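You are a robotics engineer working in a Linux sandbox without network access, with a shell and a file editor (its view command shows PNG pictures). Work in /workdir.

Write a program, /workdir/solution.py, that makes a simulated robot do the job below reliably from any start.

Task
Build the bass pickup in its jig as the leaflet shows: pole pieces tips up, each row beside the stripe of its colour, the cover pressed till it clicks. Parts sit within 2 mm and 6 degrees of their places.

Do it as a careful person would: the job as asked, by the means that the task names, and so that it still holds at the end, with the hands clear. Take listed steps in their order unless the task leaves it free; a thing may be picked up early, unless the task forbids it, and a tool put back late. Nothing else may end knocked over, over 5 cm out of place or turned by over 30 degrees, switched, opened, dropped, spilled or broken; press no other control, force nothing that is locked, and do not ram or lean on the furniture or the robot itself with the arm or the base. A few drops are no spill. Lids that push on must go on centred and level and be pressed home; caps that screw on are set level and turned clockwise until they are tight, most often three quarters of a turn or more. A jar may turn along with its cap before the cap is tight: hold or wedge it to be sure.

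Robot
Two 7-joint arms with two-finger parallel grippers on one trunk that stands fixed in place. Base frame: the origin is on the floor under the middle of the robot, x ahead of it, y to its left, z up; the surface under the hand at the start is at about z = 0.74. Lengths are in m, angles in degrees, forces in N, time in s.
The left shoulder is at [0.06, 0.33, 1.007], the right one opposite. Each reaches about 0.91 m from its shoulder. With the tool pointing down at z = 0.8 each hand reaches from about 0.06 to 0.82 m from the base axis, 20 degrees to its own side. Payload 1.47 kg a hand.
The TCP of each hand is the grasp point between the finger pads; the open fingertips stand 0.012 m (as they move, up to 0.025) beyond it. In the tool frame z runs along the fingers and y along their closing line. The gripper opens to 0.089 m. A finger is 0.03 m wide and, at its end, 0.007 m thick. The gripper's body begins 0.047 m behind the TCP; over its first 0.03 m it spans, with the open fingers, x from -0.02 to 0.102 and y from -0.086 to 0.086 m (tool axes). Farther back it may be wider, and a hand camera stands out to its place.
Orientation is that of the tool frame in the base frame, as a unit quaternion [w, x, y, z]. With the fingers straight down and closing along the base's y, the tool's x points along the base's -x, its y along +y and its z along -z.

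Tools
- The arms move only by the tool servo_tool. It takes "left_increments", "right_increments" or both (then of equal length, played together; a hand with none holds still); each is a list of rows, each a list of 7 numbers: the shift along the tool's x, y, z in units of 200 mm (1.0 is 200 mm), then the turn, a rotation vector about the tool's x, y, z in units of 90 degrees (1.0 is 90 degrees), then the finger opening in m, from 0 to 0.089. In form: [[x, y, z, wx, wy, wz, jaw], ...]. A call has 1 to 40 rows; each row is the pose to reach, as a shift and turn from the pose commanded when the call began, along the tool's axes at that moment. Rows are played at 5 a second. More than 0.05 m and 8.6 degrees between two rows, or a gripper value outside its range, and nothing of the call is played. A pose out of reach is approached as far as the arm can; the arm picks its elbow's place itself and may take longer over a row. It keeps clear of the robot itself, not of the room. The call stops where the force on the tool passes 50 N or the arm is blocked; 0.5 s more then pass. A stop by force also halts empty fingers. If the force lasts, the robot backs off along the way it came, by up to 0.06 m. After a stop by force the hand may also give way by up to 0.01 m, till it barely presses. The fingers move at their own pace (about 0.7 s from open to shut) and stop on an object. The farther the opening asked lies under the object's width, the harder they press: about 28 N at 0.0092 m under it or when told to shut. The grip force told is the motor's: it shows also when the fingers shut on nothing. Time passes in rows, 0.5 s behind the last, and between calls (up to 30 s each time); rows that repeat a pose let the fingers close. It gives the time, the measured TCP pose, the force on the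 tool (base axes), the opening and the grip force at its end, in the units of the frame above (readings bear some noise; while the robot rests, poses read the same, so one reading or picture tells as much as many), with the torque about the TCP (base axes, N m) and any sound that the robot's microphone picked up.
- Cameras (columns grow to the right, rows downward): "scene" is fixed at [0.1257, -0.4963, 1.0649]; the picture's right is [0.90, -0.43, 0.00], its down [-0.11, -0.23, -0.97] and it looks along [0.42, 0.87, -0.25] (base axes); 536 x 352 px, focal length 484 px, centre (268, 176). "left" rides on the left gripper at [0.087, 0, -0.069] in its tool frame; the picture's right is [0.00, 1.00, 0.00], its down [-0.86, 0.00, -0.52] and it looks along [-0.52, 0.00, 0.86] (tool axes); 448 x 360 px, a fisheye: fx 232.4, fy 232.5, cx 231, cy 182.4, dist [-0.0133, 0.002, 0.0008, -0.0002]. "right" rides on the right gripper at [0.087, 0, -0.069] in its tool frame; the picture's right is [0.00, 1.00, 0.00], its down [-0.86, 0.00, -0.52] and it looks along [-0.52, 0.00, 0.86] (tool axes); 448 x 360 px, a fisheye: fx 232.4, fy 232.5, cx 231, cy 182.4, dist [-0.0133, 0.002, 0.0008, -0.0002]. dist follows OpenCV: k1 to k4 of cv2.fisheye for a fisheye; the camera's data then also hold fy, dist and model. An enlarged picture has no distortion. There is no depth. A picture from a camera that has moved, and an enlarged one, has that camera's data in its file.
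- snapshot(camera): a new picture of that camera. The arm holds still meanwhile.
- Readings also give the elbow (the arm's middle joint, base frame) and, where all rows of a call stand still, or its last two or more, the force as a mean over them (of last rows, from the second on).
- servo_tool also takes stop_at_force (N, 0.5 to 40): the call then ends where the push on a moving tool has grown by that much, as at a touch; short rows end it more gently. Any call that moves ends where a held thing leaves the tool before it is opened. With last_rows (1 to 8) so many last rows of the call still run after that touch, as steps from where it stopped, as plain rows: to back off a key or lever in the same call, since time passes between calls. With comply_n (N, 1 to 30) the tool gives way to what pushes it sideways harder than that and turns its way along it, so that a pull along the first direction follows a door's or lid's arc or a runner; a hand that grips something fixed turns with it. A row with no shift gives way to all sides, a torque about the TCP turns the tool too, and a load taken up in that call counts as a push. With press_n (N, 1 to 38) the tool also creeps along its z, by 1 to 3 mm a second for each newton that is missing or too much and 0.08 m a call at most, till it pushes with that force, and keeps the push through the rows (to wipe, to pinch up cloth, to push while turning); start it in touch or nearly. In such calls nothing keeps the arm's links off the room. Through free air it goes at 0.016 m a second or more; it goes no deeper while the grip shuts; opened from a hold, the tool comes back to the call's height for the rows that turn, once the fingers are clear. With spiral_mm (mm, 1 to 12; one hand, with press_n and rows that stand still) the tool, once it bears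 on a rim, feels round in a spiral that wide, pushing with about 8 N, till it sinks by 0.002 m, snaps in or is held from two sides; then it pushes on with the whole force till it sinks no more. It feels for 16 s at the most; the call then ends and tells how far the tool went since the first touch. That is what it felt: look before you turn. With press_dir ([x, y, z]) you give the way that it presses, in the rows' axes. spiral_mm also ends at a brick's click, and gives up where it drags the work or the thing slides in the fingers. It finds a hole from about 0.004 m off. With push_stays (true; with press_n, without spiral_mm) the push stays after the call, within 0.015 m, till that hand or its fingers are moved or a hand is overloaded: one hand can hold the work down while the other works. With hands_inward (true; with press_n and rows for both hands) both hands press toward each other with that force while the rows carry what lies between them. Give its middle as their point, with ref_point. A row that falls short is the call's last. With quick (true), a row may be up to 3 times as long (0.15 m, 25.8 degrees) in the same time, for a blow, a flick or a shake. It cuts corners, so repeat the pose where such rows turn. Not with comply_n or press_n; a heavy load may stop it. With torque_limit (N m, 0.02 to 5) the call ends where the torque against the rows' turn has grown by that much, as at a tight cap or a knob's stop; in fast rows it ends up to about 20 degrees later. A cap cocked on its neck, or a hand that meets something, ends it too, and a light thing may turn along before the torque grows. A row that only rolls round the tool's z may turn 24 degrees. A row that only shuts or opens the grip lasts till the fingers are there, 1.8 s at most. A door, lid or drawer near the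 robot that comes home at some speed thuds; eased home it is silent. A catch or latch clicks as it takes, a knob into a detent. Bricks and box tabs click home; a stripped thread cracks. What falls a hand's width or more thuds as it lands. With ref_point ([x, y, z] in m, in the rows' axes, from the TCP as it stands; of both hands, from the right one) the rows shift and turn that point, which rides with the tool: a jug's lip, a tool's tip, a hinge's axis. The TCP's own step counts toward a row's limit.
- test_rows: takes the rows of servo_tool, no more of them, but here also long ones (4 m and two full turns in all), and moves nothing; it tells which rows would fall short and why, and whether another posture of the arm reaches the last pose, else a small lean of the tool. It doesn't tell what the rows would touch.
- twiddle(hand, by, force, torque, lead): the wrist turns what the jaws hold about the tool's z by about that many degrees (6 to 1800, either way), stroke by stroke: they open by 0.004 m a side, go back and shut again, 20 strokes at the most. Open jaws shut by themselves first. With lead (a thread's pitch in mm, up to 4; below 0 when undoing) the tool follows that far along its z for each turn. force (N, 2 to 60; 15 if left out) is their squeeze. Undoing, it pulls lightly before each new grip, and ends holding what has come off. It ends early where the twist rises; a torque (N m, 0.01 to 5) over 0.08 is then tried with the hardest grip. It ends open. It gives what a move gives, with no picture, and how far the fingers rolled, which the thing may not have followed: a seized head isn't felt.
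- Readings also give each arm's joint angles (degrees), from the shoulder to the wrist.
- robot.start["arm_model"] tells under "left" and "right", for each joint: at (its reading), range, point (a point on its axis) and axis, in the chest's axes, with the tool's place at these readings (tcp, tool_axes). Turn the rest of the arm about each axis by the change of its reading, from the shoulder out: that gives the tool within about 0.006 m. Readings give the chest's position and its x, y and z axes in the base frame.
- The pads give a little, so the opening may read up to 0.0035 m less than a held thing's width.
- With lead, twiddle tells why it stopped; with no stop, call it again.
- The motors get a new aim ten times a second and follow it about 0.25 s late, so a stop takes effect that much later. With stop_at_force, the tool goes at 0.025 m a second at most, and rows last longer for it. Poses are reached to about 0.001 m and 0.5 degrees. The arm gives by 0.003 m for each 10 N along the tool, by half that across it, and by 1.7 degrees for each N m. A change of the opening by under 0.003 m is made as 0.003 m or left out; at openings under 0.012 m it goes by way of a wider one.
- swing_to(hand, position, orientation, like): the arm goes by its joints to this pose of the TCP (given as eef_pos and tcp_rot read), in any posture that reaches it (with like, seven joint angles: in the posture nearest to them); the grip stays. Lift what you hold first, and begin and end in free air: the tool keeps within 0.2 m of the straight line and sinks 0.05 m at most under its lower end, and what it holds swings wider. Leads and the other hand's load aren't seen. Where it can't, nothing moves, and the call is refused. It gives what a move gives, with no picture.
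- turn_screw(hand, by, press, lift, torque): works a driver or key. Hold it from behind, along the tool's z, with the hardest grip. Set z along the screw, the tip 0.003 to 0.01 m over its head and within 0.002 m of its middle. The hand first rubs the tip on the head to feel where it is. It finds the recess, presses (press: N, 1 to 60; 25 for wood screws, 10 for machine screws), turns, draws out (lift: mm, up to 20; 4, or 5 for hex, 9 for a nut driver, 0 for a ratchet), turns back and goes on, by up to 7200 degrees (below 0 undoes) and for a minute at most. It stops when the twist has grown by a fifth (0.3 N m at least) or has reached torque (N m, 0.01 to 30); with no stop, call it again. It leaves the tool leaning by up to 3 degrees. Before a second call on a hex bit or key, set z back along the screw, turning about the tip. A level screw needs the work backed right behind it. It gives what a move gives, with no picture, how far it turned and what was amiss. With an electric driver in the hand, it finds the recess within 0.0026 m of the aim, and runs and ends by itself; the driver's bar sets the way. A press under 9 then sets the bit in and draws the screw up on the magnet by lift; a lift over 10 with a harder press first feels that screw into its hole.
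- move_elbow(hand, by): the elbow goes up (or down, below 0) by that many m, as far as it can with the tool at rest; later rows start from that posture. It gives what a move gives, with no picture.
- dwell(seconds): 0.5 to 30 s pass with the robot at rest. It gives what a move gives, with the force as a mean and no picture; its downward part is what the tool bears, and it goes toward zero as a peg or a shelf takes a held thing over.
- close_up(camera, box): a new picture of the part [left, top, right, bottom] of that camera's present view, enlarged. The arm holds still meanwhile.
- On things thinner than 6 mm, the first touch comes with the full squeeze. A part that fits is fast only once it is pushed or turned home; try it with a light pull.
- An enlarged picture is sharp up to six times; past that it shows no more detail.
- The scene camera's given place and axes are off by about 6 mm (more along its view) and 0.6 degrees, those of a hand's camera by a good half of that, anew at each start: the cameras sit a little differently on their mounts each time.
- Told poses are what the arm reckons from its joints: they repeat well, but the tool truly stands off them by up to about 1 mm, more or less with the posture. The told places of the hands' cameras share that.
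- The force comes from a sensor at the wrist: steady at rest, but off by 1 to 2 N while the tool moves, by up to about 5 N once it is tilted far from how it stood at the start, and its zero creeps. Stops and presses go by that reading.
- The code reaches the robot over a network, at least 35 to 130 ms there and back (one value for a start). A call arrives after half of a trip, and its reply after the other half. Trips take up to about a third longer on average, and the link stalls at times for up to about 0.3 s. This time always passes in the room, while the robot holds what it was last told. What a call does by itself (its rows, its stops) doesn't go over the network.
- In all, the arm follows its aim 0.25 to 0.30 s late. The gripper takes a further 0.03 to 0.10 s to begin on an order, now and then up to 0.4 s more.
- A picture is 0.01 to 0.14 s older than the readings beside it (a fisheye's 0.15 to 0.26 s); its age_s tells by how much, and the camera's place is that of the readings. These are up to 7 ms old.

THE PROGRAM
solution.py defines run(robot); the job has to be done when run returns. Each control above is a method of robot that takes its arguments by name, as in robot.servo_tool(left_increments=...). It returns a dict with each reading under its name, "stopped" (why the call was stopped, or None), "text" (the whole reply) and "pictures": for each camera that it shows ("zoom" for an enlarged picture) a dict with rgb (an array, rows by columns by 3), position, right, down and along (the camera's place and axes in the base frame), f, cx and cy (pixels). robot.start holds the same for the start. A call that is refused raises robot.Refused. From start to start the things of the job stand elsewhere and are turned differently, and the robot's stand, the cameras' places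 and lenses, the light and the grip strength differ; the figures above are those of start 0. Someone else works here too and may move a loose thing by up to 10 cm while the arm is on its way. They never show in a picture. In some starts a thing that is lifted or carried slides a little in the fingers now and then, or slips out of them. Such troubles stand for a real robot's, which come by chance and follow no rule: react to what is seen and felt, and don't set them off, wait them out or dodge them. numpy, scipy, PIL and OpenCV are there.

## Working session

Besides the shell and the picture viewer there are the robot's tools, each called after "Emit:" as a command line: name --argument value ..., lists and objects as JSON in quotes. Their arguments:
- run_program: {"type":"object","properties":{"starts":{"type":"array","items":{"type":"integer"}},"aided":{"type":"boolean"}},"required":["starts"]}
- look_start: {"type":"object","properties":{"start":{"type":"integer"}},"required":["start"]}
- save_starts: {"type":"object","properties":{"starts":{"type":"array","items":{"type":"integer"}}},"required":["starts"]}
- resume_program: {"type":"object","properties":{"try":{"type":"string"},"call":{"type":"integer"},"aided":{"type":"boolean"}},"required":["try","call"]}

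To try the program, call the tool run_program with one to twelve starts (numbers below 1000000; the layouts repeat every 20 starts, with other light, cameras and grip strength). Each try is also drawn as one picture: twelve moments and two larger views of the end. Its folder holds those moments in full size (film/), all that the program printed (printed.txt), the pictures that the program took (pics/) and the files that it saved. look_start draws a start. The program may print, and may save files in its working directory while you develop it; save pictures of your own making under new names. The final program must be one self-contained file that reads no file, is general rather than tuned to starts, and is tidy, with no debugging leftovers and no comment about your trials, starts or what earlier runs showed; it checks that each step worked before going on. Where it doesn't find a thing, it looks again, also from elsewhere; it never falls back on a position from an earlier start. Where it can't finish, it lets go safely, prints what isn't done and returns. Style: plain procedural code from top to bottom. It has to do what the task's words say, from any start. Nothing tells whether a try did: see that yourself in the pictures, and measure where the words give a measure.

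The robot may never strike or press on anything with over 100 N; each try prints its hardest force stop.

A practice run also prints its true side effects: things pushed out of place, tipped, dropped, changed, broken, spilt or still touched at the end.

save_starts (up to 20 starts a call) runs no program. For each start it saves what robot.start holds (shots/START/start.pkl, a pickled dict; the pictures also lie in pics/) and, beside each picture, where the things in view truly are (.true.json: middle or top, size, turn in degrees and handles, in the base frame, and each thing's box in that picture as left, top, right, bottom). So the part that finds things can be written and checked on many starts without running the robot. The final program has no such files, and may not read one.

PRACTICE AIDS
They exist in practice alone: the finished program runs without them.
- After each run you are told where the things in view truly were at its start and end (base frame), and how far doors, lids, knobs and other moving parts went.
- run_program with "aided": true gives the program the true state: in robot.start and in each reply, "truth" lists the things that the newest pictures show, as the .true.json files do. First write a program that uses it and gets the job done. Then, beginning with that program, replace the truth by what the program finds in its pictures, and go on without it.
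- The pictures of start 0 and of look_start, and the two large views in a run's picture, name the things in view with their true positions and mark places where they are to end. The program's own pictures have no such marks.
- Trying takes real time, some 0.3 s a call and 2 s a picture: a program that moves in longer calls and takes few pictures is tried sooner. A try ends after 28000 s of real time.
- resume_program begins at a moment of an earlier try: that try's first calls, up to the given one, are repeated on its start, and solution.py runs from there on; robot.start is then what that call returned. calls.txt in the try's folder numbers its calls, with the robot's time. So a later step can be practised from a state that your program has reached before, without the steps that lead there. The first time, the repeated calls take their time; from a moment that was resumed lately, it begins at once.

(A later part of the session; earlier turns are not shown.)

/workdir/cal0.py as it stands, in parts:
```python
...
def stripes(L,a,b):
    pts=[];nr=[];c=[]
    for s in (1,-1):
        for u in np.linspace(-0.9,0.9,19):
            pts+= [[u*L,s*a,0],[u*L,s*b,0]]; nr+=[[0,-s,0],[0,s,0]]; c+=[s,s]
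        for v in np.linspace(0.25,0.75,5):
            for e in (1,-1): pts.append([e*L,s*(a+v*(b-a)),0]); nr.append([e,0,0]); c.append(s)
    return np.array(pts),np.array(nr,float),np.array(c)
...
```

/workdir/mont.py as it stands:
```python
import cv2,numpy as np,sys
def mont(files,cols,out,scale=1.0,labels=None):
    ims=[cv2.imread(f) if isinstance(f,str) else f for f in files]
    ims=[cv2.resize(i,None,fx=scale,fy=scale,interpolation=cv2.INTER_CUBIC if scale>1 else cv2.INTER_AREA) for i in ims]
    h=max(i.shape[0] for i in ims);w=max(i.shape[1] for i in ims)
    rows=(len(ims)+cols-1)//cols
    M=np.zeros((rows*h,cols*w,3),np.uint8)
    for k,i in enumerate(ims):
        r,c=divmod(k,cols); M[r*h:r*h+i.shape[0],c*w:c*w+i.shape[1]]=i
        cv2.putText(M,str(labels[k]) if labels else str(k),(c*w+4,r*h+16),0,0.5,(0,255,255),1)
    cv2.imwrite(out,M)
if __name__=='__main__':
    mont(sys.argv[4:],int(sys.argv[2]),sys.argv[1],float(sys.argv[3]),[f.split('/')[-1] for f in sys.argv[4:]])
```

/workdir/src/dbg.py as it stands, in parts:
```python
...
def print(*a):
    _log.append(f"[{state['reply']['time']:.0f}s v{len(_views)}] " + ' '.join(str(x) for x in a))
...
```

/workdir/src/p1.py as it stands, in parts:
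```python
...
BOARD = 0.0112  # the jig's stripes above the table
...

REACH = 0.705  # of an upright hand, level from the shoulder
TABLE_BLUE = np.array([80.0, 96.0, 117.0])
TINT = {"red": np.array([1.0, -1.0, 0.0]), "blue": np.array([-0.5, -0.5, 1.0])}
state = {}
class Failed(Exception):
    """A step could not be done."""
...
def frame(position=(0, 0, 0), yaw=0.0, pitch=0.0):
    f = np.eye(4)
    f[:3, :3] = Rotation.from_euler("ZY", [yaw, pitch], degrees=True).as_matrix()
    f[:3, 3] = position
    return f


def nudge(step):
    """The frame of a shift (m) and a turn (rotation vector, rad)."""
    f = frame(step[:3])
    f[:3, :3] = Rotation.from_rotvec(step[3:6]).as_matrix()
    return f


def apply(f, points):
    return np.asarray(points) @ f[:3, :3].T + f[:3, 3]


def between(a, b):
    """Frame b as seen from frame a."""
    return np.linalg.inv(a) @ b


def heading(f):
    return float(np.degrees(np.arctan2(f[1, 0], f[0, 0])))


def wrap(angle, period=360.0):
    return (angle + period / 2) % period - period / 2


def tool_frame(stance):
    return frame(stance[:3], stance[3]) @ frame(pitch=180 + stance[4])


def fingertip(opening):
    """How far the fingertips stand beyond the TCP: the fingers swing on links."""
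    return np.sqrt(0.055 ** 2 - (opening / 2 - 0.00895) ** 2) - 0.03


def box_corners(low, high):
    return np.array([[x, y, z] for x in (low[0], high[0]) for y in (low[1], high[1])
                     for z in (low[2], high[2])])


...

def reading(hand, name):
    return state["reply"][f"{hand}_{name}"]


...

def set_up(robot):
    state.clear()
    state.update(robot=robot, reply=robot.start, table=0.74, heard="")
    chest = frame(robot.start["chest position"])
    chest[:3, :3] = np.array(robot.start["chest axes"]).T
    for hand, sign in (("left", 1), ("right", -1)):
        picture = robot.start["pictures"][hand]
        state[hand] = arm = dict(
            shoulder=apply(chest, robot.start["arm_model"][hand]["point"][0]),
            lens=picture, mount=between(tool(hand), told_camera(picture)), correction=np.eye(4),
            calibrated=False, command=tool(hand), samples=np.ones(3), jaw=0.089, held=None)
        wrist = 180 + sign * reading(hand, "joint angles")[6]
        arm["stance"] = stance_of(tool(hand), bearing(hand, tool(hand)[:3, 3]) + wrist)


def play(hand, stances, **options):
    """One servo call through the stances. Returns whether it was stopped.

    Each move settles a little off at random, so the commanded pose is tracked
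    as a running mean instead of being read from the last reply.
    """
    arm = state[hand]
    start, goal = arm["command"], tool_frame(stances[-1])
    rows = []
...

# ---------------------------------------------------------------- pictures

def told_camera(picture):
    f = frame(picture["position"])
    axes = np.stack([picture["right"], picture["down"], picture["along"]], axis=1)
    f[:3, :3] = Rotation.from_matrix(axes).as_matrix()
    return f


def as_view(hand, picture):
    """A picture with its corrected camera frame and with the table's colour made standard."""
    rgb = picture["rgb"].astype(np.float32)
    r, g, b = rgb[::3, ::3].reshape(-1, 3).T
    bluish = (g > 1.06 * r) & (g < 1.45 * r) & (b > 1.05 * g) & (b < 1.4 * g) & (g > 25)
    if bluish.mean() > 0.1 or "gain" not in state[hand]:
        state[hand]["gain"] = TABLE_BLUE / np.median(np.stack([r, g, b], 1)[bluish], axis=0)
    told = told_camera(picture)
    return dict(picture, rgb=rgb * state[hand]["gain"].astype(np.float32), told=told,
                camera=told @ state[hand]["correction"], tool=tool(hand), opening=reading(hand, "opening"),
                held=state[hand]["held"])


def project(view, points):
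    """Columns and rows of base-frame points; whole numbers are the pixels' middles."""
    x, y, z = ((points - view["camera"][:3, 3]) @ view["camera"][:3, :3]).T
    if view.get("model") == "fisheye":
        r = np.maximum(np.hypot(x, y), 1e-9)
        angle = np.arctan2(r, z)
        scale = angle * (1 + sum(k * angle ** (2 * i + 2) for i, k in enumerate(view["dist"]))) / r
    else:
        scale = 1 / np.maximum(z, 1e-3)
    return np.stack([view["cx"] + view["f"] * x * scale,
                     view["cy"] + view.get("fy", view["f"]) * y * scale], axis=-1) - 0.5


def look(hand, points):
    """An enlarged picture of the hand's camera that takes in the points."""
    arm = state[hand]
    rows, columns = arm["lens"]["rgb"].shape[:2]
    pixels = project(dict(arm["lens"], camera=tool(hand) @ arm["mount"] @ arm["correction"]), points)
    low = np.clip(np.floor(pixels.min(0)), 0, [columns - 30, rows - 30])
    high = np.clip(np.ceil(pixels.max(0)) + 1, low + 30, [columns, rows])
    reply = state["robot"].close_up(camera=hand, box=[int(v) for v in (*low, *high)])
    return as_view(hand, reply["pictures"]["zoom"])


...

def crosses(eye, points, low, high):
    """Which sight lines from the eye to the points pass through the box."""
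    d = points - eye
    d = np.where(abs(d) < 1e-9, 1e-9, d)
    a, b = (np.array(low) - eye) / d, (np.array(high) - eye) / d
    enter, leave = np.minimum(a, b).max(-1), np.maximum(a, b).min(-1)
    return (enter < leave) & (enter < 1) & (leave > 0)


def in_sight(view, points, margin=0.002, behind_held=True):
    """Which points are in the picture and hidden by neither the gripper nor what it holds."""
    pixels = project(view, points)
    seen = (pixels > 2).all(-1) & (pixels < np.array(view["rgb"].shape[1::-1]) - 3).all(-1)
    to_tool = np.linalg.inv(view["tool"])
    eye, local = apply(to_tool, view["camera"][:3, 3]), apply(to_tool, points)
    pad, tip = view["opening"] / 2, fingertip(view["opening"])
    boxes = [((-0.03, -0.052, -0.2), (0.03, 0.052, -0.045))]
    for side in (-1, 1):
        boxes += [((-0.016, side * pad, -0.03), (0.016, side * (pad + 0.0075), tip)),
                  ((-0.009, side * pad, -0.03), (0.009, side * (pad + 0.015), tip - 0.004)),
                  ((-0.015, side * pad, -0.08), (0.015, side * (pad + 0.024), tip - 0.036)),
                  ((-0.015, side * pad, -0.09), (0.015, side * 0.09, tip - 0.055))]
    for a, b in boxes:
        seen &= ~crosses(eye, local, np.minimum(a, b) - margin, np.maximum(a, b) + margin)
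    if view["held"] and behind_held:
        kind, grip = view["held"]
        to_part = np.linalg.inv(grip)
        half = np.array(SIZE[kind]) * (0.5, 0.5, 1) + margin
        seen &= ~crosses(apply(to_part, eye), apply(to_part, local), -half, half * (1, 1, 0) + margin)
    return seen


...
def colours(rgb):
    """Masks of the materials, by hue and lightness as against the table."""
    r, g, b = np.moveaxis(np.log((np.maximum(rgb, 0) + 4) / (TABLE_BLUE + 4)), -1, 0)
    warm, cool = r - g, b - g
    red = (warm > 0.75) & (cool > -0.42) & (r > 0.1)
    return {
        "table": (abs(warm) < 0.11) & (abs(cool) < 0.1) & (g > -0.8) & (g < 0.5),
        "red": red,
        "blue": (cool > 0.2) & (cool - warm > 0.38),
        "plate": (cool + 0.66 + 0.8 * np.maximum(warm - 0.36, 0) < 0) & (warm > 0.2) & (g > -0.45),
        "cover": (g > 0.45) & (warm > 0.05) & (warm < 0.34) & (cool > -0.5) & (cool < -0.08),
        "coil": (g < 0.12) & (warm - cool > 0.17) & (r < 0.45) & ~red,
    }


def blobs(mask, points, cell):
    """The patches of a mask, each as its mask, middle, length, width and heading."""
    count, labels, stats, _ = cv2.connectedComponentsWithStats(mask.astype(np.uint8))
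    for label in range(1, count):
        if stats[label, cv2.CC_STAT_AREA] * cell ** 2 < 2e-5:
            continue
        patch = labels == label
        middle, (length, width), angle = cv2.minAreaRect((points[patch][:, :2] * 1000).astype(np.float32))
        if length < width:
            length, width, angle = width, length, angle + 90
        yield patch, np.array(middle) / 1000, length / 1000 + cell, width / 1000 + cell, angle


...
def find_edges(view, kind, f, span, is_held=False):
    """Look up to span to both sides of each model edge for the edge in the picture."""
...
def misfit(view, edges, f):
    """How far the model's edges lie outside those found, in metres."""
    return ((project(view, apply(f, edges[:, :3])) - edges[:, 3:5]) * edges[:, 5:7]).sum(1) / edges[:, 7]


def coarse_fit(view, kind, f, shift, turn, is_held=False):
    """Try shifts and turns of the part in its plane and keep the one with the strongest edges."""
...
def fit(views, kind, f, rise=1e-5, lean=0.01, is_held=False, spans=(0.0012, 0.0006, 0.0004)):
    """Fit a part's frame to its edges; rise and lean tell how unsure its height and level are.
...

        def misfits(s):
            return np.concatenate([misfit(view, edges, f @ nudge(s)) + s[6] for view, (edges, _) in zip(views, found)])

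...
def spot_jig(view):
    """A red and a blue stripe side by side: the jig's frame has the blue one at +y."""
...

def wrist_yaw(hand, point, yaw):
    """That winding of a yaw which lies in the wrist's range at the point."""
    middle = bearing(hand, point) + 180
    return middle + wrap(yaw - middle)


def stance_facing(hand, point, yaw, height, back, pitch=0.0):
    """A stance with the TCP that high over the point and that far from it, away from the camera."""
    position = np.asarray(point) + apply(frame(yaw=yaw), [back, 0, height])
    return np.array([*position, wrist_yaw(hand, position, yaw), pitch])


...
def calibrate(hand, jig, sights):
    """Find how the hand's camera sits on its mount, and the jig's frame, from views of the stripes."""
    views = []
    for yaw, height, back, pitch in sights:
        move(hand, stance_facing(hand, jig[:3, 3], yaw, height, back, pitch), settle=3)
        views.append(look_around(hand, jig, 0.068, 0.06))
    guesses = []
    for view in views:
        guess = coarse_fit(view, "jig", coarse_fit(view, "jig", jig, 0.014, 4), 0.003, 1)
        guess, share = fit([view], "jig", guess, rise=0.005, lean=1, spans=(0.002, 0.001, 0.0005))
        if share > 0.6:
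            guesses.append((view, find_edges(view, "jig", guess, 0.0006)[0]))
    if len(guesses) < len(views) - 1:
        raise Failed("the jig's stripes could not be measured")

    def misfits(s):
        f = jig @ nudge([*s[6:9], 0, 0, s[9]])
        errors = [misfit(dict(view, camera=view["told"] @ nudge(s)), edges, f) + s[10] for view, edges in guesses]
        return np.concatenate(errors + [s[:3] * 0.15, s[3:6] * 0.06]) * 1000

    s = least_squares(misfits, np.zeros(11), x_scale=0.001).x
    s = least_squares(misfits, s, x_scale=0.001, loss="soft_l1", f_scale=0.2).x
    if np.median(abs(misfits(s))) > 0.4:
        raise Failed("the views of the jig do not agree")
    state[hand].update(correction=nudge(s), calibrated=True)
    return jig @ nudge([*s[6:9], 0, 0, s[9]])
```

View /workdir/tmp/m.png

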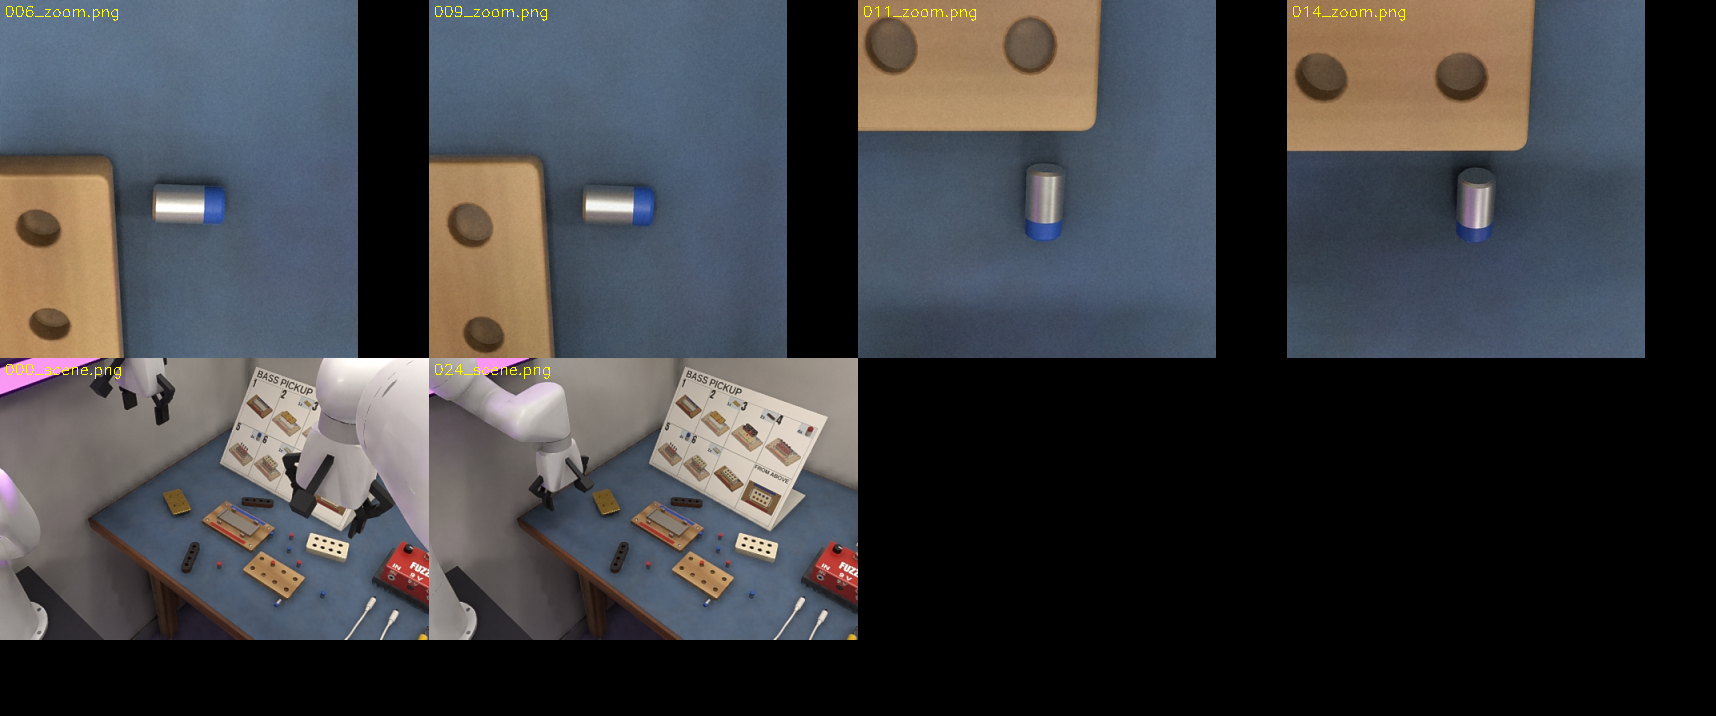

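```bash
cd /workdir && cat > ld.py <<'EOF'
import pickle,glob,cv2,numpy as np
def load(run):
    V=pickle.load(open(f'runs/{run}/views.pkl','rb'))
    files=sorted(glob.glob(f'runs/{run}/pics/*_zoom.png'),key=lambda f:int(f.split('/')[-1].split('_')[0]))
    for v,f in zip(V,files): v['file']=f
    return V
def rgb(v):
    if 'rgb' not in v:
        v['rgb']=(cv2.imread(v['file'])[...,::-1].astype(np.float32)*v['gain']).astype(np.float32)
    return v
EOF
cat > tmp/c1.py <<'EOF'
import sys; sys.path.insert(0,'.')
exec(open('src/p1.py').read())
from ld import *
np.set_printoptions(precision=2,suppress=True,linewidth=200)
for s in (4,5,7,9,14,16,17):
    V=load(f'008_start{s}')
    C=[rgb(v) for v in V if 'calibrate' in v['caller']]
    jig=V[-1]['jig']
    if jig is None:
        state['table']=0.74
        jig=spot_jig(rgb(V[0]))
    G=[];sh=[]
    for v in C:
        g=coarse_fit(v,'jig',coarse_fit(v,'jig',jig,0.014,4),0.003,1)
        g,share=fit([v],'jig',g,rise=0.005,lean=1,spans=(0.002,0.001,0.0005))
        sh.append(share)
        if share>0.6: G.append((v,find_edges(v,'jig',g,0.0006)[0]))
    print(s,'shares',np.array(sh))
    mounts=np.array([between(v['tool'],v['told'])[:3,3] for v in V]); 
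    Rm=Rotation.from_matrix([between(v['tool'],v['told'])[:3,:3] for v in V]).mean().as_matrix()
    m=np.array([0.087,0,-0.069])
    m=mounts.mean(0)
    offs=[]
    for mode in 'ab':
        def cam(v):
            if mode=='a': return v['told']
            f=v['told'].copy(); f[:3,3]=v['tool'][:3,3]+f[:3,:3]@Rm.T@m; return f
        def mis(x):
            f=jig@nudge([*x[6:9],0,0,x[9]])
            return np.concatenate([misfit(dict(v,camera=cam(v)@nudge(x)),e,f)+x[10] for v,e in G]+[x[:3]*0.15,x[3:6]*0.06])*1000
        x=least_squares(mis,np.zeros(11),x_scale=0.001).x
        x=least_squares(mis,x,x_scale=0.001,loss='soft_l1',f_scale=0.2).x
        f=jig@nudge([*x[6:9],0,0,x[9]])
        print('  ',mode,'med',np.median(abs(mis(x))).round(3),'jig',f[:3,3]*1000,round(heading(f),2),'corr',x[:3]*1000,np.degrees(x[3:6]),'bias',(x[10]*1000).round(2))
    print('   off',np.array([(v['told'][:3,3]-cam(v)[:3,3])*1000 for v in C]).round(1).tolist(), m*1000)
EOF
python tmp/c1.py
```

```text
4 shares [0.55 0.5  0.5  0.55 0.55 0.55]
   a med 0.0 jig [427.  166.  751.2] -90.0 corr [0. 0. 0.] [0. 0. 0.] bias 0.0
   b med 0.0 jig [427.  166.  751.2] -90.0 corr [0. 0. 0.] [0. 0. 0.] bias 0.0
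   off [[-0.2, -0.6, 0.2], [-0.6, -0.6, -0.0], [-0.4, -0.6, 0.2], [-0.4, -0.4, -0.0], [-0.4, -0.1, 0.0], [-0.3, -0.3, -0.1]] [ 86.82  -0.03 -69.35]
5 shares [0.72 0.69 0.72 0.72 1.   0.73]
   a med 0.298 jig [628.16 170.42 753.78] -90.7 corr [ 2.07  0.02 -5.15] [1.03 0.04 0.93] bias 0.06
   b med 0.352 jig [627.69 170.63 752.45] -90.53 corr [ 1.62  0.3  -4.04] [1.23 0.29 0.88] bias 0.08
   off [[0.8, -0.1, -0.0], [0.4, -0.9, -0.3], [0.7, -0.3, 0.0], [-0.1, -0.5, -0.0], [0.2, -0.4, -0.1], [0.3, -0.0, 0.2]] [ 86.96  -0.34 -69.2 ]
7 shares [1. 1. 1. 1. 1. 1.]
   a med 0.035 jig [527.74 169.33 752.24] -89.96 corr [1.79 0.2  2.27] [-0.09 -0.3  -0.13] bias 0.03
   b med 0.037 jig [527.99 169.99 752.58] -89.97 corr [1.53 0.31 2.07] [-0.25 -0.28 -0.1 ] bias 0.03
   off [[0.2, -0.9, 0.2], [-0.9, -0.7, 0.1], [-0.4, -0.7, 0.1], [-0.0, -0.1, -0.2], [-0.0, -0.3, 0.1], [-0.1, -0.1, 0.1]] [ 87.06   0.16 -69.36]
9 shares [1. 1. 1. 1. 1. 1.]
   a med 0.053 jig [527.84 170.65 752.13] -90.05 corr [1.75 0.09 3.24] [0.12 0.04 0.2 ] bias 0.02
   b med 0.063 jig [527.69 170.21 752.43] -90.03 corr [2.39 0.44 2.97] [ 0.27 -0.11  0.11] bias 0.02
   off [[0.2, 0.9, 0.1], [0.6, 0.3, 0.1], [-0.1, 0.4, 0.1], [0.1, 0.3, -0.1], [0.0, 0.2, -0.1], [-0.1, 0.1, -0.3]] [ 86.39  -0.07 -69.39]
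14 shares [0.72 0.73 0.72 0.72 0.72 0.48]
   a med 0.078 jig [576.29 271.67 755.79] -90.22 corr [-0.25  1.54 -5.43] [0.88 0.03 0.3 ] bias -0.12
   b med 0.07 jig [576.63 271.34 756.35] -90.22 corr [-0.36  1.74 -5.9 ] [0.87 0.01 0.3 ] bias -0.12
   off [[-0.5, 0.5, -0.1], [-0.3, 0.6, -0.2], [-0.4, -0.1, 0.1], [-0.1, 0.1, -0.1], [-0.1, 0.1, 0.1], [-0.2, 0.2, 0.1]] [ 86.59   0.23 -69.45]
16 shares [1. 1. 1. 1. 1. 1.]
   a med 0.049 jig [428.38 169.7  752.73] -89.87 corr [-3.03 -1.52 -3.71] [0.   0.24 0.  ] bias 0.02
   b med 0.071 jig [428.07 170.06 752.78] -89.68 corr [-2.81 -0.76 -3.59] [ 0.17  0.28 -0.19] bias 0.02
   off [[0.4, -0.3, 0.2], [0.2, -0.4, -0.1], [0.6, -0.1, 0.1], [-0.1, -0.3, -0.0], [0.1, -0.2, -0.1], [0.0, -0.4, 0.0]] [ 86.86  -0.31 -69.35]
17 shares [1. 1. 1. 1. 1. 1.]
   a med 0.049 jig [478.   270.09 752.19] -89.65 corr [ 0.68 -4.01  0.17] [ 0.08  0.08 -0.23] bias 0.01
   b med 0.052 jig [478.36 270.49 752.64] -90.06 corr [ 0.74 -2.75 -0.05] [ 0.32 -0.03  0.16] bias 0.01
   off [[-0.4, -0.6, 0.2], [-0.4, -0.4, 0.0], [-0.1, -0.6, 0.1], [-0.0, 0.1, -0.2], [-0.6, -0.1, 0.2], [-0.1, -0.1, -0.1]] [ 86.83   0.12 -69.42]
```

```bash
cd /workdir && cat >> ld.py <<'EOF'
def draw(G,v,kind,f,held=False,span=0.0008,im=None,scale=1):
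    if im is None: im=cv2.resize(np.clip(v['rgb'][...,::-1]*1.3,0,255).astype(np.uint8),None,fx=scale,fy=scale,interpolation=cv2.INTER_CUBIC)
    for rows,t in G['outlines'](kind):
        _,p,_,_=G['edge_points'](v,rows,f,held)
        for q in p: cv2.circle(im,(int(round((q[0]+.5)*scale-.5)),int(round((q[1]+.5)*scale-.5))),1,(0,255,255),-1)
    e,_=G['find_edges'](v,kind,f,span,held)
    for q in e[:,3:5]: cv2.circle(im,(int(round((q[0]+.5)*scale-.5)),int(round((q[1]+.5)*scale-.5))),1,(0,255,0),-1)
    return im
EOF
cat > tmp/c2.py <<'EOF'
import sys; sys.path.insert(0,'.')
exec(open('src/p1.py').read())
from ld import *
from mont import mont
ims=[]
for s in (4,5,14):
    V=load(f'008_start{s}')
    C=[rgb(v) for v in V if 'calibrate' in v['caller']]
    state['table']=0.74
    jig=spot_jig(rgb([v for v in V if 'find_jig' in v['caller']][-1]))
    print(jig[:3,3],heading(jig))
    for v in C[1::3]:
        g=coarse_fit(v,'jig',coarse_fit(v,'jig',jig,0.014,4),0.003,1)
        g,share=fit([v],'jig',g,rise=0.005,lean=1,spans=(0.002,0.001,0.0005))
        ims.append(draw(globals(),v,'jig',g))
mont(ims,3,'tmp/m.png')
EOF
python tmp/c2.py
```

```text
[0.427  0.166  0.7512] -89.99999999999999
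[0.6355  0.16675 0.7512 ] -89.99999999999999
[0.580375 0.2635   0.7512  ] -89.99999999999999
```

View /workdir/tmp/m.png

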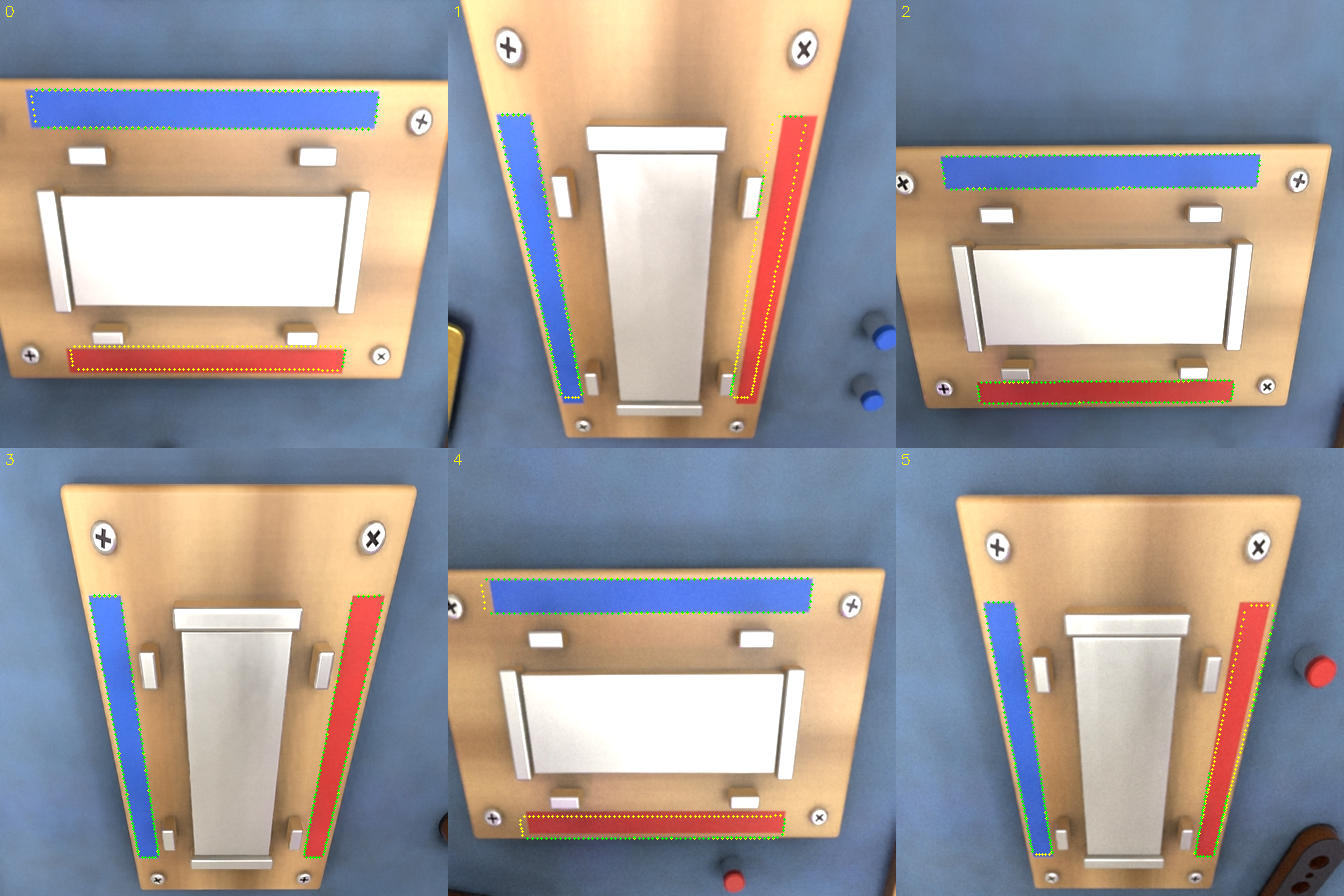

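```bash
cd /workdir && python - <<'EOF'
s=open('src/p1.py').read()
def rep(a,b):
    global s
    assert s.count(a)==1,(a,s.count(a))
    s=s.replace(a,b)
rep('''REACH = 0.705  # of an upright hand, level from the shoulder
''','''LEAFLET = (0.27, 22.0)  # its height, and how far it leans back

HAND = "left"  # the jig stands on this side
MAP_LOW, MAP_SHAPE, CELL = np.array([0.1, -0.5]), (430, 630), 0.002
''')
rep('''def box_corners(low, high):''','''def gripper_boxes(opening):
    """The hand as boxes (low corner, high corner) in the tool frame; the camera's box is the last."""
    pad, tip, boxes = opening / 2, fingertip(opening), []
    for half, outer, back, front in ((0.016, pad + 0.0073, -0.03, tip), (0.009, pad + 0.015, -0.03, tip - 0.007),
                                     (0.015, pad + 0.024, -0.08, tip - 0.036),
                                     (0.015, 0.058 + 0.35 * opening, -0.09, -0.04)):
        boxes += [((-half, pad, back), (half, outer, front)), ((-half, -outer, back), (half, -pad, front))]
    return np.array(boxes + [((-0.027, -0.052, -0.12), (0.027, 0.052, -0.046)),
                             ((-0.046, -0.054, -0.3), (0.046, 0.054, -0.12)),
                             ((-0.056, -0.025, -0.125), (-0.027, 0.025, -0.084)),
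                             ((0.06, -0.016, -0.13), (0.113, 0.016, -0.066))])


def grid(half_length, half_width, spacing):
    """Points that fill a rectangle."""
    u, v = np.meshgrid(*(np.linspace(-h, h, int(2 * h / spacing) + 2) for h in (half_length, half_width)))
    return np.stack([u.ravel(), v.ravel(), np.zeros(u.size)], axis=1)


def box_corners(low, high):''')
# set_up
a=s.index('def set_up(robot):'); b=s.index('def play(')
s=s[:a]+'''def wrist_yaw(point, yaw):
    """That winding of a yaw which lies in the wrist's range at the point."""
    middle = bearing(point) + 180
    return middle + wrap(yaw - middle)


def in_reach(stance):
    """Whether the wrist's middle is near enough to the shoulder, and its roll clear of the stop."""
    axis = tool_frame(stance)[:3, 2]
    d = stance[:3] - 0.247 * axis - state["shoulder"]
    span = np.hypot(d @ axis, np.linalg.norm(d - (d @ axis) * axis) - 0.076)
    return 0.17 < span < 0.625 and 20 < stance[3] - bearing(stance) < 345


def set_up(robot):
    state.clear()
    state.update(robot=robot, reply=robot.start, table=0.74, jaw=0.089, held=None, correction=np.eye(4),
                 things=[], built={}, leaflet=None, room=np.zeros((0, 3)),
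                 map={name: np.zeros(MAP_SHAPE, bool) for name in ("table", "wood", "white")})
    chest = frame(robot.start["chest position"])
    chest[:3, :3] = np.array(robot.start["chest axes"]).T
    state["shoulder"] = apply(chest, robot.start["arm_model"][HAND]["point"][0])
    state["lens"] = robot.start["pictures"][HAND]
    state["mount"] = between(tool(), told_camera(state["lens"]))
    state.update(command=tool(), stance=stance_of(tool(), 180), samples=np.ones(3))


'''+s[b:]
a=s.index('def reading('); b=s.index('def wrist_yaw(')
s=s[:a]+'''def reading(name):
    return state["reply"][f"{HAND}_{name}"]


def tool():
    """The measured frame of the TCP."""
    w, x, y, z = reading("tcp_rot")
    f = frame(reading("eef_pos"))
    f[:3, :3] = Rotation.from_quat([x, y, z, w]).as_matrix()
    return f


def stance_of(f, near_yaw):
    yaw = np.degrees(np.arctan2(-f[0, 1], f[1, 1]))
    ahead = frame(yaw=yaw)[:3, 0]
    pitch = np.degrees(np.arctan2(-f[:3, 2] @ ahead, -f[2, 2]))
    return np.array([*f[:3, 3], near_yaw + wrap(yaw - near_yaw), pitch])


def bearing(point):
    d = np.asarray(point[:2]) - state["shoulder"][:2]
    return float(np.degrees(np.arctan2(d[1], d[0])))


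'''+s[b:]
a=s.index('def play('); b=s.index('# ---------------------------------------------------------------- pictures')
s=s[:a]+'''def play(stances, **options):
    """One servo call through the stances. Returns whether it was stopped.

    Each move settles a little off at random, so the commanded pose is tracked
    as a running mean instead of being read from the last reply.
    """
    start, goal = state["command"], tool_frame(stances[-1])
    rows = []
    for stance in stances:
        step = between(start, tool_frame(stance))
        turn = Rotation.from_matrix(step[:3, :3]).as_rotvec(degrees=True)
        rows.append([float(v) for v in (*step[:3, 3] / 0.2, *turn / 90, state["jaw"])])
    reply = state["reply"] = state["robot"].servo_tool(**{f"{HAND}_increments": rows}, **options)
    now, state["stance"] = tool(), np.array(stances[-1], float)
    if "press_n" in options or ("stop_at_force" in options and reply["stopped"]):
        goal[2, 3] = state["stance"][2] = now[2, 3]
        state["samples"][2] = 1
    miss = now[:3, 3] - goal[:3, 3]
    twist = Rotation.from_matrix(now[:3, :3] @ goal[:3, :3].T).as_rotvec()
    if np.linalg.norm(miss) > 0.003 or np.linalg.norm(twist) > 0.03 or "spiral_mm" in options:
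        goal = now
        state.update(stance=stance_of(now, stances[-1][3]), samples=np.ones(3))
    elif not options and np.linalg.norm(goal[:3, 3] - start[:3, 3]) > 0.003:
        state["samples"] = np.minimum(state["samples"] + 1, 8)
        goal[:3, 3] += miss / state["samples"]
        goal[:3, :3] = Rotation.from_rotvec(twist / state["samples"][0]).as_matrix() @ goal[:3, :3]
    state["command"] = goal
    return bool(reply["stopped"])


def move(*stops, pace=0.035, settle=2, **options):
    """Go through the stops in straight lines. Returns whether the hand arrived."""
    stances, last = [], state["stance"]
    for stop in stops:
        d = np.asarray(stop, float) - last
        count = int(np.ceil(max(np.linalg.norm(d[:3]) / pace, np.hypot(d[3], d[4]) / 7.5, 1e-6)))
        stances += [last + d * k / count for k in range(1, count + 1)]
        last = stances[-1]
    while stances:
        batch, stances = stances[:18], stances[18:]
        if play(batch + batch[-1:] * (0 if stances else settle), **options):
            return False
    return bool(np.linalg.norm(tool()[:3, 3] - last[:3]) < 0.003)


def at_height(stance, z):
    return np.array([stance[0], stance[1], z, stance[3], stance[4]])


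def raised(stance, by):
    return at_height(stance, stance[2] + by)


def set_jaw(opening):
    state["jaw"] = float(np.clip(opening, 0, 0.089))
    play([state["stance"]] * 3)
    return reading("opening")


def feel_down(z, force=4.0):
    """Sink to height z. Returns whether something was touched on the way."""
    return not move(at_height(state["stance"], z), pace=0.004, settle=1, stop_at_force=force)


def swing(stance):
    """Go by the joints, with the elbow high and, on the wall's side, leaning away. Returns whether it went."""
    turn = bearing(stance)
    ahead = 160 * (np.linalg.norm(stance[:2] - state["shoulder"][:2]) - 0.39)
    aside = np.clip(0.6 * (turn + 8), 0, 10)
    swivel = wrap(np.degrees(np.arctan2(aside, ahead)), 180)
    like = [swivel - turn, np.copysign(np.hypot(ahead, aside), ahead), -swivel, 130 - ahead, 0, 50,
            stance[3] - turn - 180]
    goal = tool_frame(stance)
    x, y, z, w = (float(v) for v in Rotation.from_matrix(goal[:3, :3]).as_quat())
    try:
        state["reply"] = state["robot"].swing_to(hand=HAND, position=[float(v) for v in stance[:3]],
                                                 orientation=[w, x, y, z], like=[float(v) for v in like])
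    except state["robot"].Refused:
        return False
    arrived = not state["reply"]["stopped"] and np.linalg.norm(tool()[:3, 3] - stance[:3]) < 0.003
    if arrived:
        state.update(command=goal, stance=np.array(stance, float), samples=np.full(3, 3.0))
    else:
        state.update(command=tool(), stance=stance_of(tool(), stance[3]), samples=np.ones(3))
    return bool(arrived)


def travel(stance):
    """Rise clear of the table's things and swing to the stance, if need be by a way round."""
    if state["stance"][2] < state["table"] + 0.085:
        move(at_height(state["stance"], state["table"] + 0.09), settle=0)
    if swing(stance):
        return True
    middle = np.array([0.42, 0.12, state["table"] + 0.2, stance[3] - bearing(stance) - 30, 0])
    return swing(middle) and swing(stance)


'''+s[b:]
a=s.index('def as_view('); b=s.index('def project(')
s=s[:a]+'''def as_view(picture):
    """A picture with its corrected camera frame and with the table's colour made standard."""
    rgb = picture["rgb"].astype(np.float32)
    r, g, b = rgb[::3, ::3].reshape(-1, 3).T
    bluish = (g > 1.06 * r) & (g < 1.45 * r) & (b > 1.05 * g) & (b < 1.4 * g) & (g > 25)
    if bluish.mean() > 0.1:
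        state["gain"] = TABLE_BLUE / np.median(np.stack([r, g, b], 1)[bluish], axis=0)
    told = told_camera(picture)
    return dict(picture, rgb=rgb * np.float32(state.get("gain", 1)), told=told, camera=told @ state["correction"],
                tool=tool(), opening=reading("opening"), held=state["held"])


'''+s[b:]
a=s.index('def look(hand'); b=s.index('def crosses(')
s=s[:a]+'''def look(f, half_length, half_width):
    """An enlarged picture of the hand's camera that takes in a rectangle around the frame."""
    rows, columns = state["lens"]["rgb"].shape[:2]
    camera = tool() @ state["mount"] @ state["correction"]
    pixels = project(dict(state["lens"], camera=camera), apply(f, grid(half_length, half_width, half_width)))
    low = np.clip(np.floor(pixels.min(0)), 0, [columns - 30, rows - 30])
    high = np.clip(np.ceil(pixels.max(0)) + 1, low + 30, [columns, rows])
    reply = state["robot"].close_up(camera=HAND, box=[int(v) for v in (*low, *high)])
    return as_view(reply["pictures"]["zoom"])


'''+s[b:]
a=s.index('    pad, tip = view["opening"] / 2'); b=s.index('    if view["held"] and behind_held')
s=s[:a]+'''    for low, high in gripper_boxes(view["opening"])[:-1]:
        seen &= ~crosses(eye, local, low - margin, high + margin)
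    if state["leaflet"]:
        face, half = state["leaflet"]
        to_face = np.linalg.inv(face)
        seen &= ~crosses(apply(to_face, view["camera"][:3, 3]), apply(to_face, points), -half, half)
'''+s[b:]
rep('hidden by neither the gripper nor what it holds','not hidden by the gripper, what it holds or the leaflet')
a=s.index('    return {\n        "table"'); b=s.index('def blobs(')
s=s[:a]+'''    brass = (cool + 0.66 + 0.8 * np.maximum(warm - 0.36, 0) < 0) & (warm > 0.2) & (g > -0.45)
    grey = (warm > 0.02) & (warm < 0.34) & (cool > -0.5) & (cool < -0.04)
    return {
        "table": (abs(warm) < 0.11) & (abs(cool) < 0.1) & (g > -0.8) & (g < 0.5),
        "wood": (warm > 0.34) & (cool < -0.35) & (g > -0.1) & ~brass & ~red,
        "white": grey & (g > 0.4),
        "steel": grey & (g > 0.1),
        "red": red,
        "blue": (cool > 0.2) & (cool - warm > 0.38),
        "plate": brass,
        "cover": grey & (g > 0.45),
        "coil": (g < 0.12) & (warm - cool > 0.17) & (r < 0.45) & ~red,
    }


'''+s[b:]
a=s.index('def wrist_yaw(hand'); b=s.index('    def misfits(s):\n        f = jig @')
s=s[:a]+'''def stance_facing(point, yaw, height, back, pitch=0.0):
    """A stance with the TCP that high over the point and that far from it, away from the camera."""
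    position = np.asarray(point) + apply(frame(yaw=yaw), [back, 0, height])
    return np.array([*position, wrist_yaw(position, yaw), pitch])


def park_other_hand():
    """The right hand is not needed; it waits out of the way."""
    try:
        state["reply"] = state["robot"].swing_to(
            hand="right", position=[0.36, -0.36, state["table"] + 0.32], orientation=[0, 0.383, 0.924, 0],
            like=[4, -35, 0, 130, 0, 80, 178 * np.sign(state["reply"]["right_joint angles"][6])])
    except state["robot"].Refused:
        raise Failed("the right arm could not be moved out of the way")


def find_jig():
    for x, y in ((0.52, 0.22), (0.6, 0.15), (0.42, 0.15), (0.6, 0.33), (0.42, 0.33), (0.52, -0.05)):
        if travel(stance_facing((x - 0.04, y, state["table"]), 90, 0.27, -0.03)):
            jig = spot_jig(look(frame([x, y, state["table"]]), 0.19, 0.17))
            if jig is not None:
                return jig
    raise Failed("the jig was not found")


def calibrate(jig):
    """Find how the camera sits on its mount, and the jig's frame, from views of the stripes."""
    guesses = []
    for yaw, height, back, pitch in ((270, 0.1, 0.04, 0), (180, 0.13, 0.05, 0), (25, 0.1, 0.03, 0),
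                                     (90, 0.1, 0.02, 20), (90, 0.11, 0.03, -15), (90, 0.07, 0.02, 0)):
        if not travel(stance_facing(jig[:3, 3], yaw, height, back, pitch)):
            continue
        view = look(jig, 0.072, 0.062)
        guess, share = fit([view], "jig", coarse_fit(view, "jig", jig, 0.016, 4), rise=0.01, lean=1,
                           spans=(0.007, 0.005, 0.003, 0.0015, 0.0006))
        if share > 0.8:
            guesses.append((view, find_edges(view, "jig", guess, 0.0006)[0]))
    if len(guesses) < 4:
        raise Failed("the jig's stripes could not be measured")

'''+s[b:]
rep('''    state[hand].update(correction=nudge(s), calibrated=True)
    return jig @ nudge([*s[6:9], 0, 0, s[9]])''','''    state.update(correction=nudge(s), jig=jig @ nudge([*s[6:9], 0, 0, s[9]]))
    state["table"] = state["jig"][2, 3] - BOARD''')
open('src/p1.py','w').write(s)
EOF
python - <<'EOF'
import sys
exec(open('/workdir/src/p1.py').read())
for p in (-30,0,20,70):
  for y in (0,90,200):
    print(stance_of(tool_frame([0,0,0,y,p]),y)[3:], tool_frame([0,0,0,y,p])[:3,2].round(2),end=' | ')
  print()
EOF
grep -n "jig'" /dev/null; python - <<'EOF'
import pickle
for s in range(20):
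    d=pickle.load(open(f'/workdir/shots/{s}/start.pkl','rb')); print(d['right_joint angles'])
EOF
```

```text
[  0. -30.] [ 0.5   0.   -0.87] | [ 90. -30.] [ 0.    0.5  -0.87] | [200. -30.] [-0.47 -0.17 -0.87] | 
[ 0.0000000e+00 -7.0167093e-15] [ 0.  0. -1.] | [ 9.0000000e+01 -7.0167093e-15] [ 0.  0. -1.] | [ 2.0000000e+02 -7.0167093e-15] [-0. -0. -1.] | 
[ 0. 20.] [-0.34  0.   -0.94] | [90. 20.] [-0.   -0.34 -0.94] | [200.  20.] [ 0.32  0.12 -0.94] | 
[ 0. 70.] [-0.94  0.   -0.34] | [90. 70.] [-0.   -0.94 -0.34] | [200.  70.] [ 0.88  0.32 -0.34] | 
[16.3, 15.4, 22.9, 92.5, -6.2, 73.3, -139.8]
[26.0, -3.4, 5.2, 109.4, 0.5, 73.9, -148.9]
[39.1, -12.8, -0.7, 112.7, -0.2, 80.1, -141.6]
[-4.3, 3.3, 40.8, 104.7, -2.3, 72.9, -143.0]
[36.3, -9.1, 3.8, 107.9, 0.7, 81.2, -139.9]
[46.2, -15.6, -8.2, 112.7, -2.2, 82.8, -141.5]
[12.2, 4.7, 19.6, 91.6, -1.6, 84.1, -148.1]
[56.0, -11.1, -26.3, 112.6, -5.0, 77.4, -148.8]
[27.4, -1.5, 5.3, 108.0, 0.1, 73.5, -147.4]
[30.4, 10.2, 11.3, 91.0, -2.0, 79.0, -138.0]
[21.5, -0.8, 4.3, 109.6, 0.1, 71.3, -154.1]
[29.9, -4.9, -0.3, 118.7, 0.0, 66.2, -150.4]
[35.7, -6.0, 6.3, 103.2, 0.7, 82.7, -138.2]
[43.6, -13.3, -5.0, 112.4, -1.1, 80.7, -141.1]
[38.2, -5.9, 4.0, 104.0, 0.4, 82.0, -137.8]
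[26.1, 7.9, 14.0, 89.3, -1.9, 83.0, -139.9]
[27.9, 4.2, 9.2, 100.2, -0.7, 75.6, -142.8]
[31.9, 10.3, 9.8, 89.1, -1.8, 80.8, -138.2]
[6.0, 12.4, 25.4, 92.0, -5.4, 76.8, -147.9]
[4.6, 10.7, 25.0, 98.1, -4.7, 72.3, -149.4]
```

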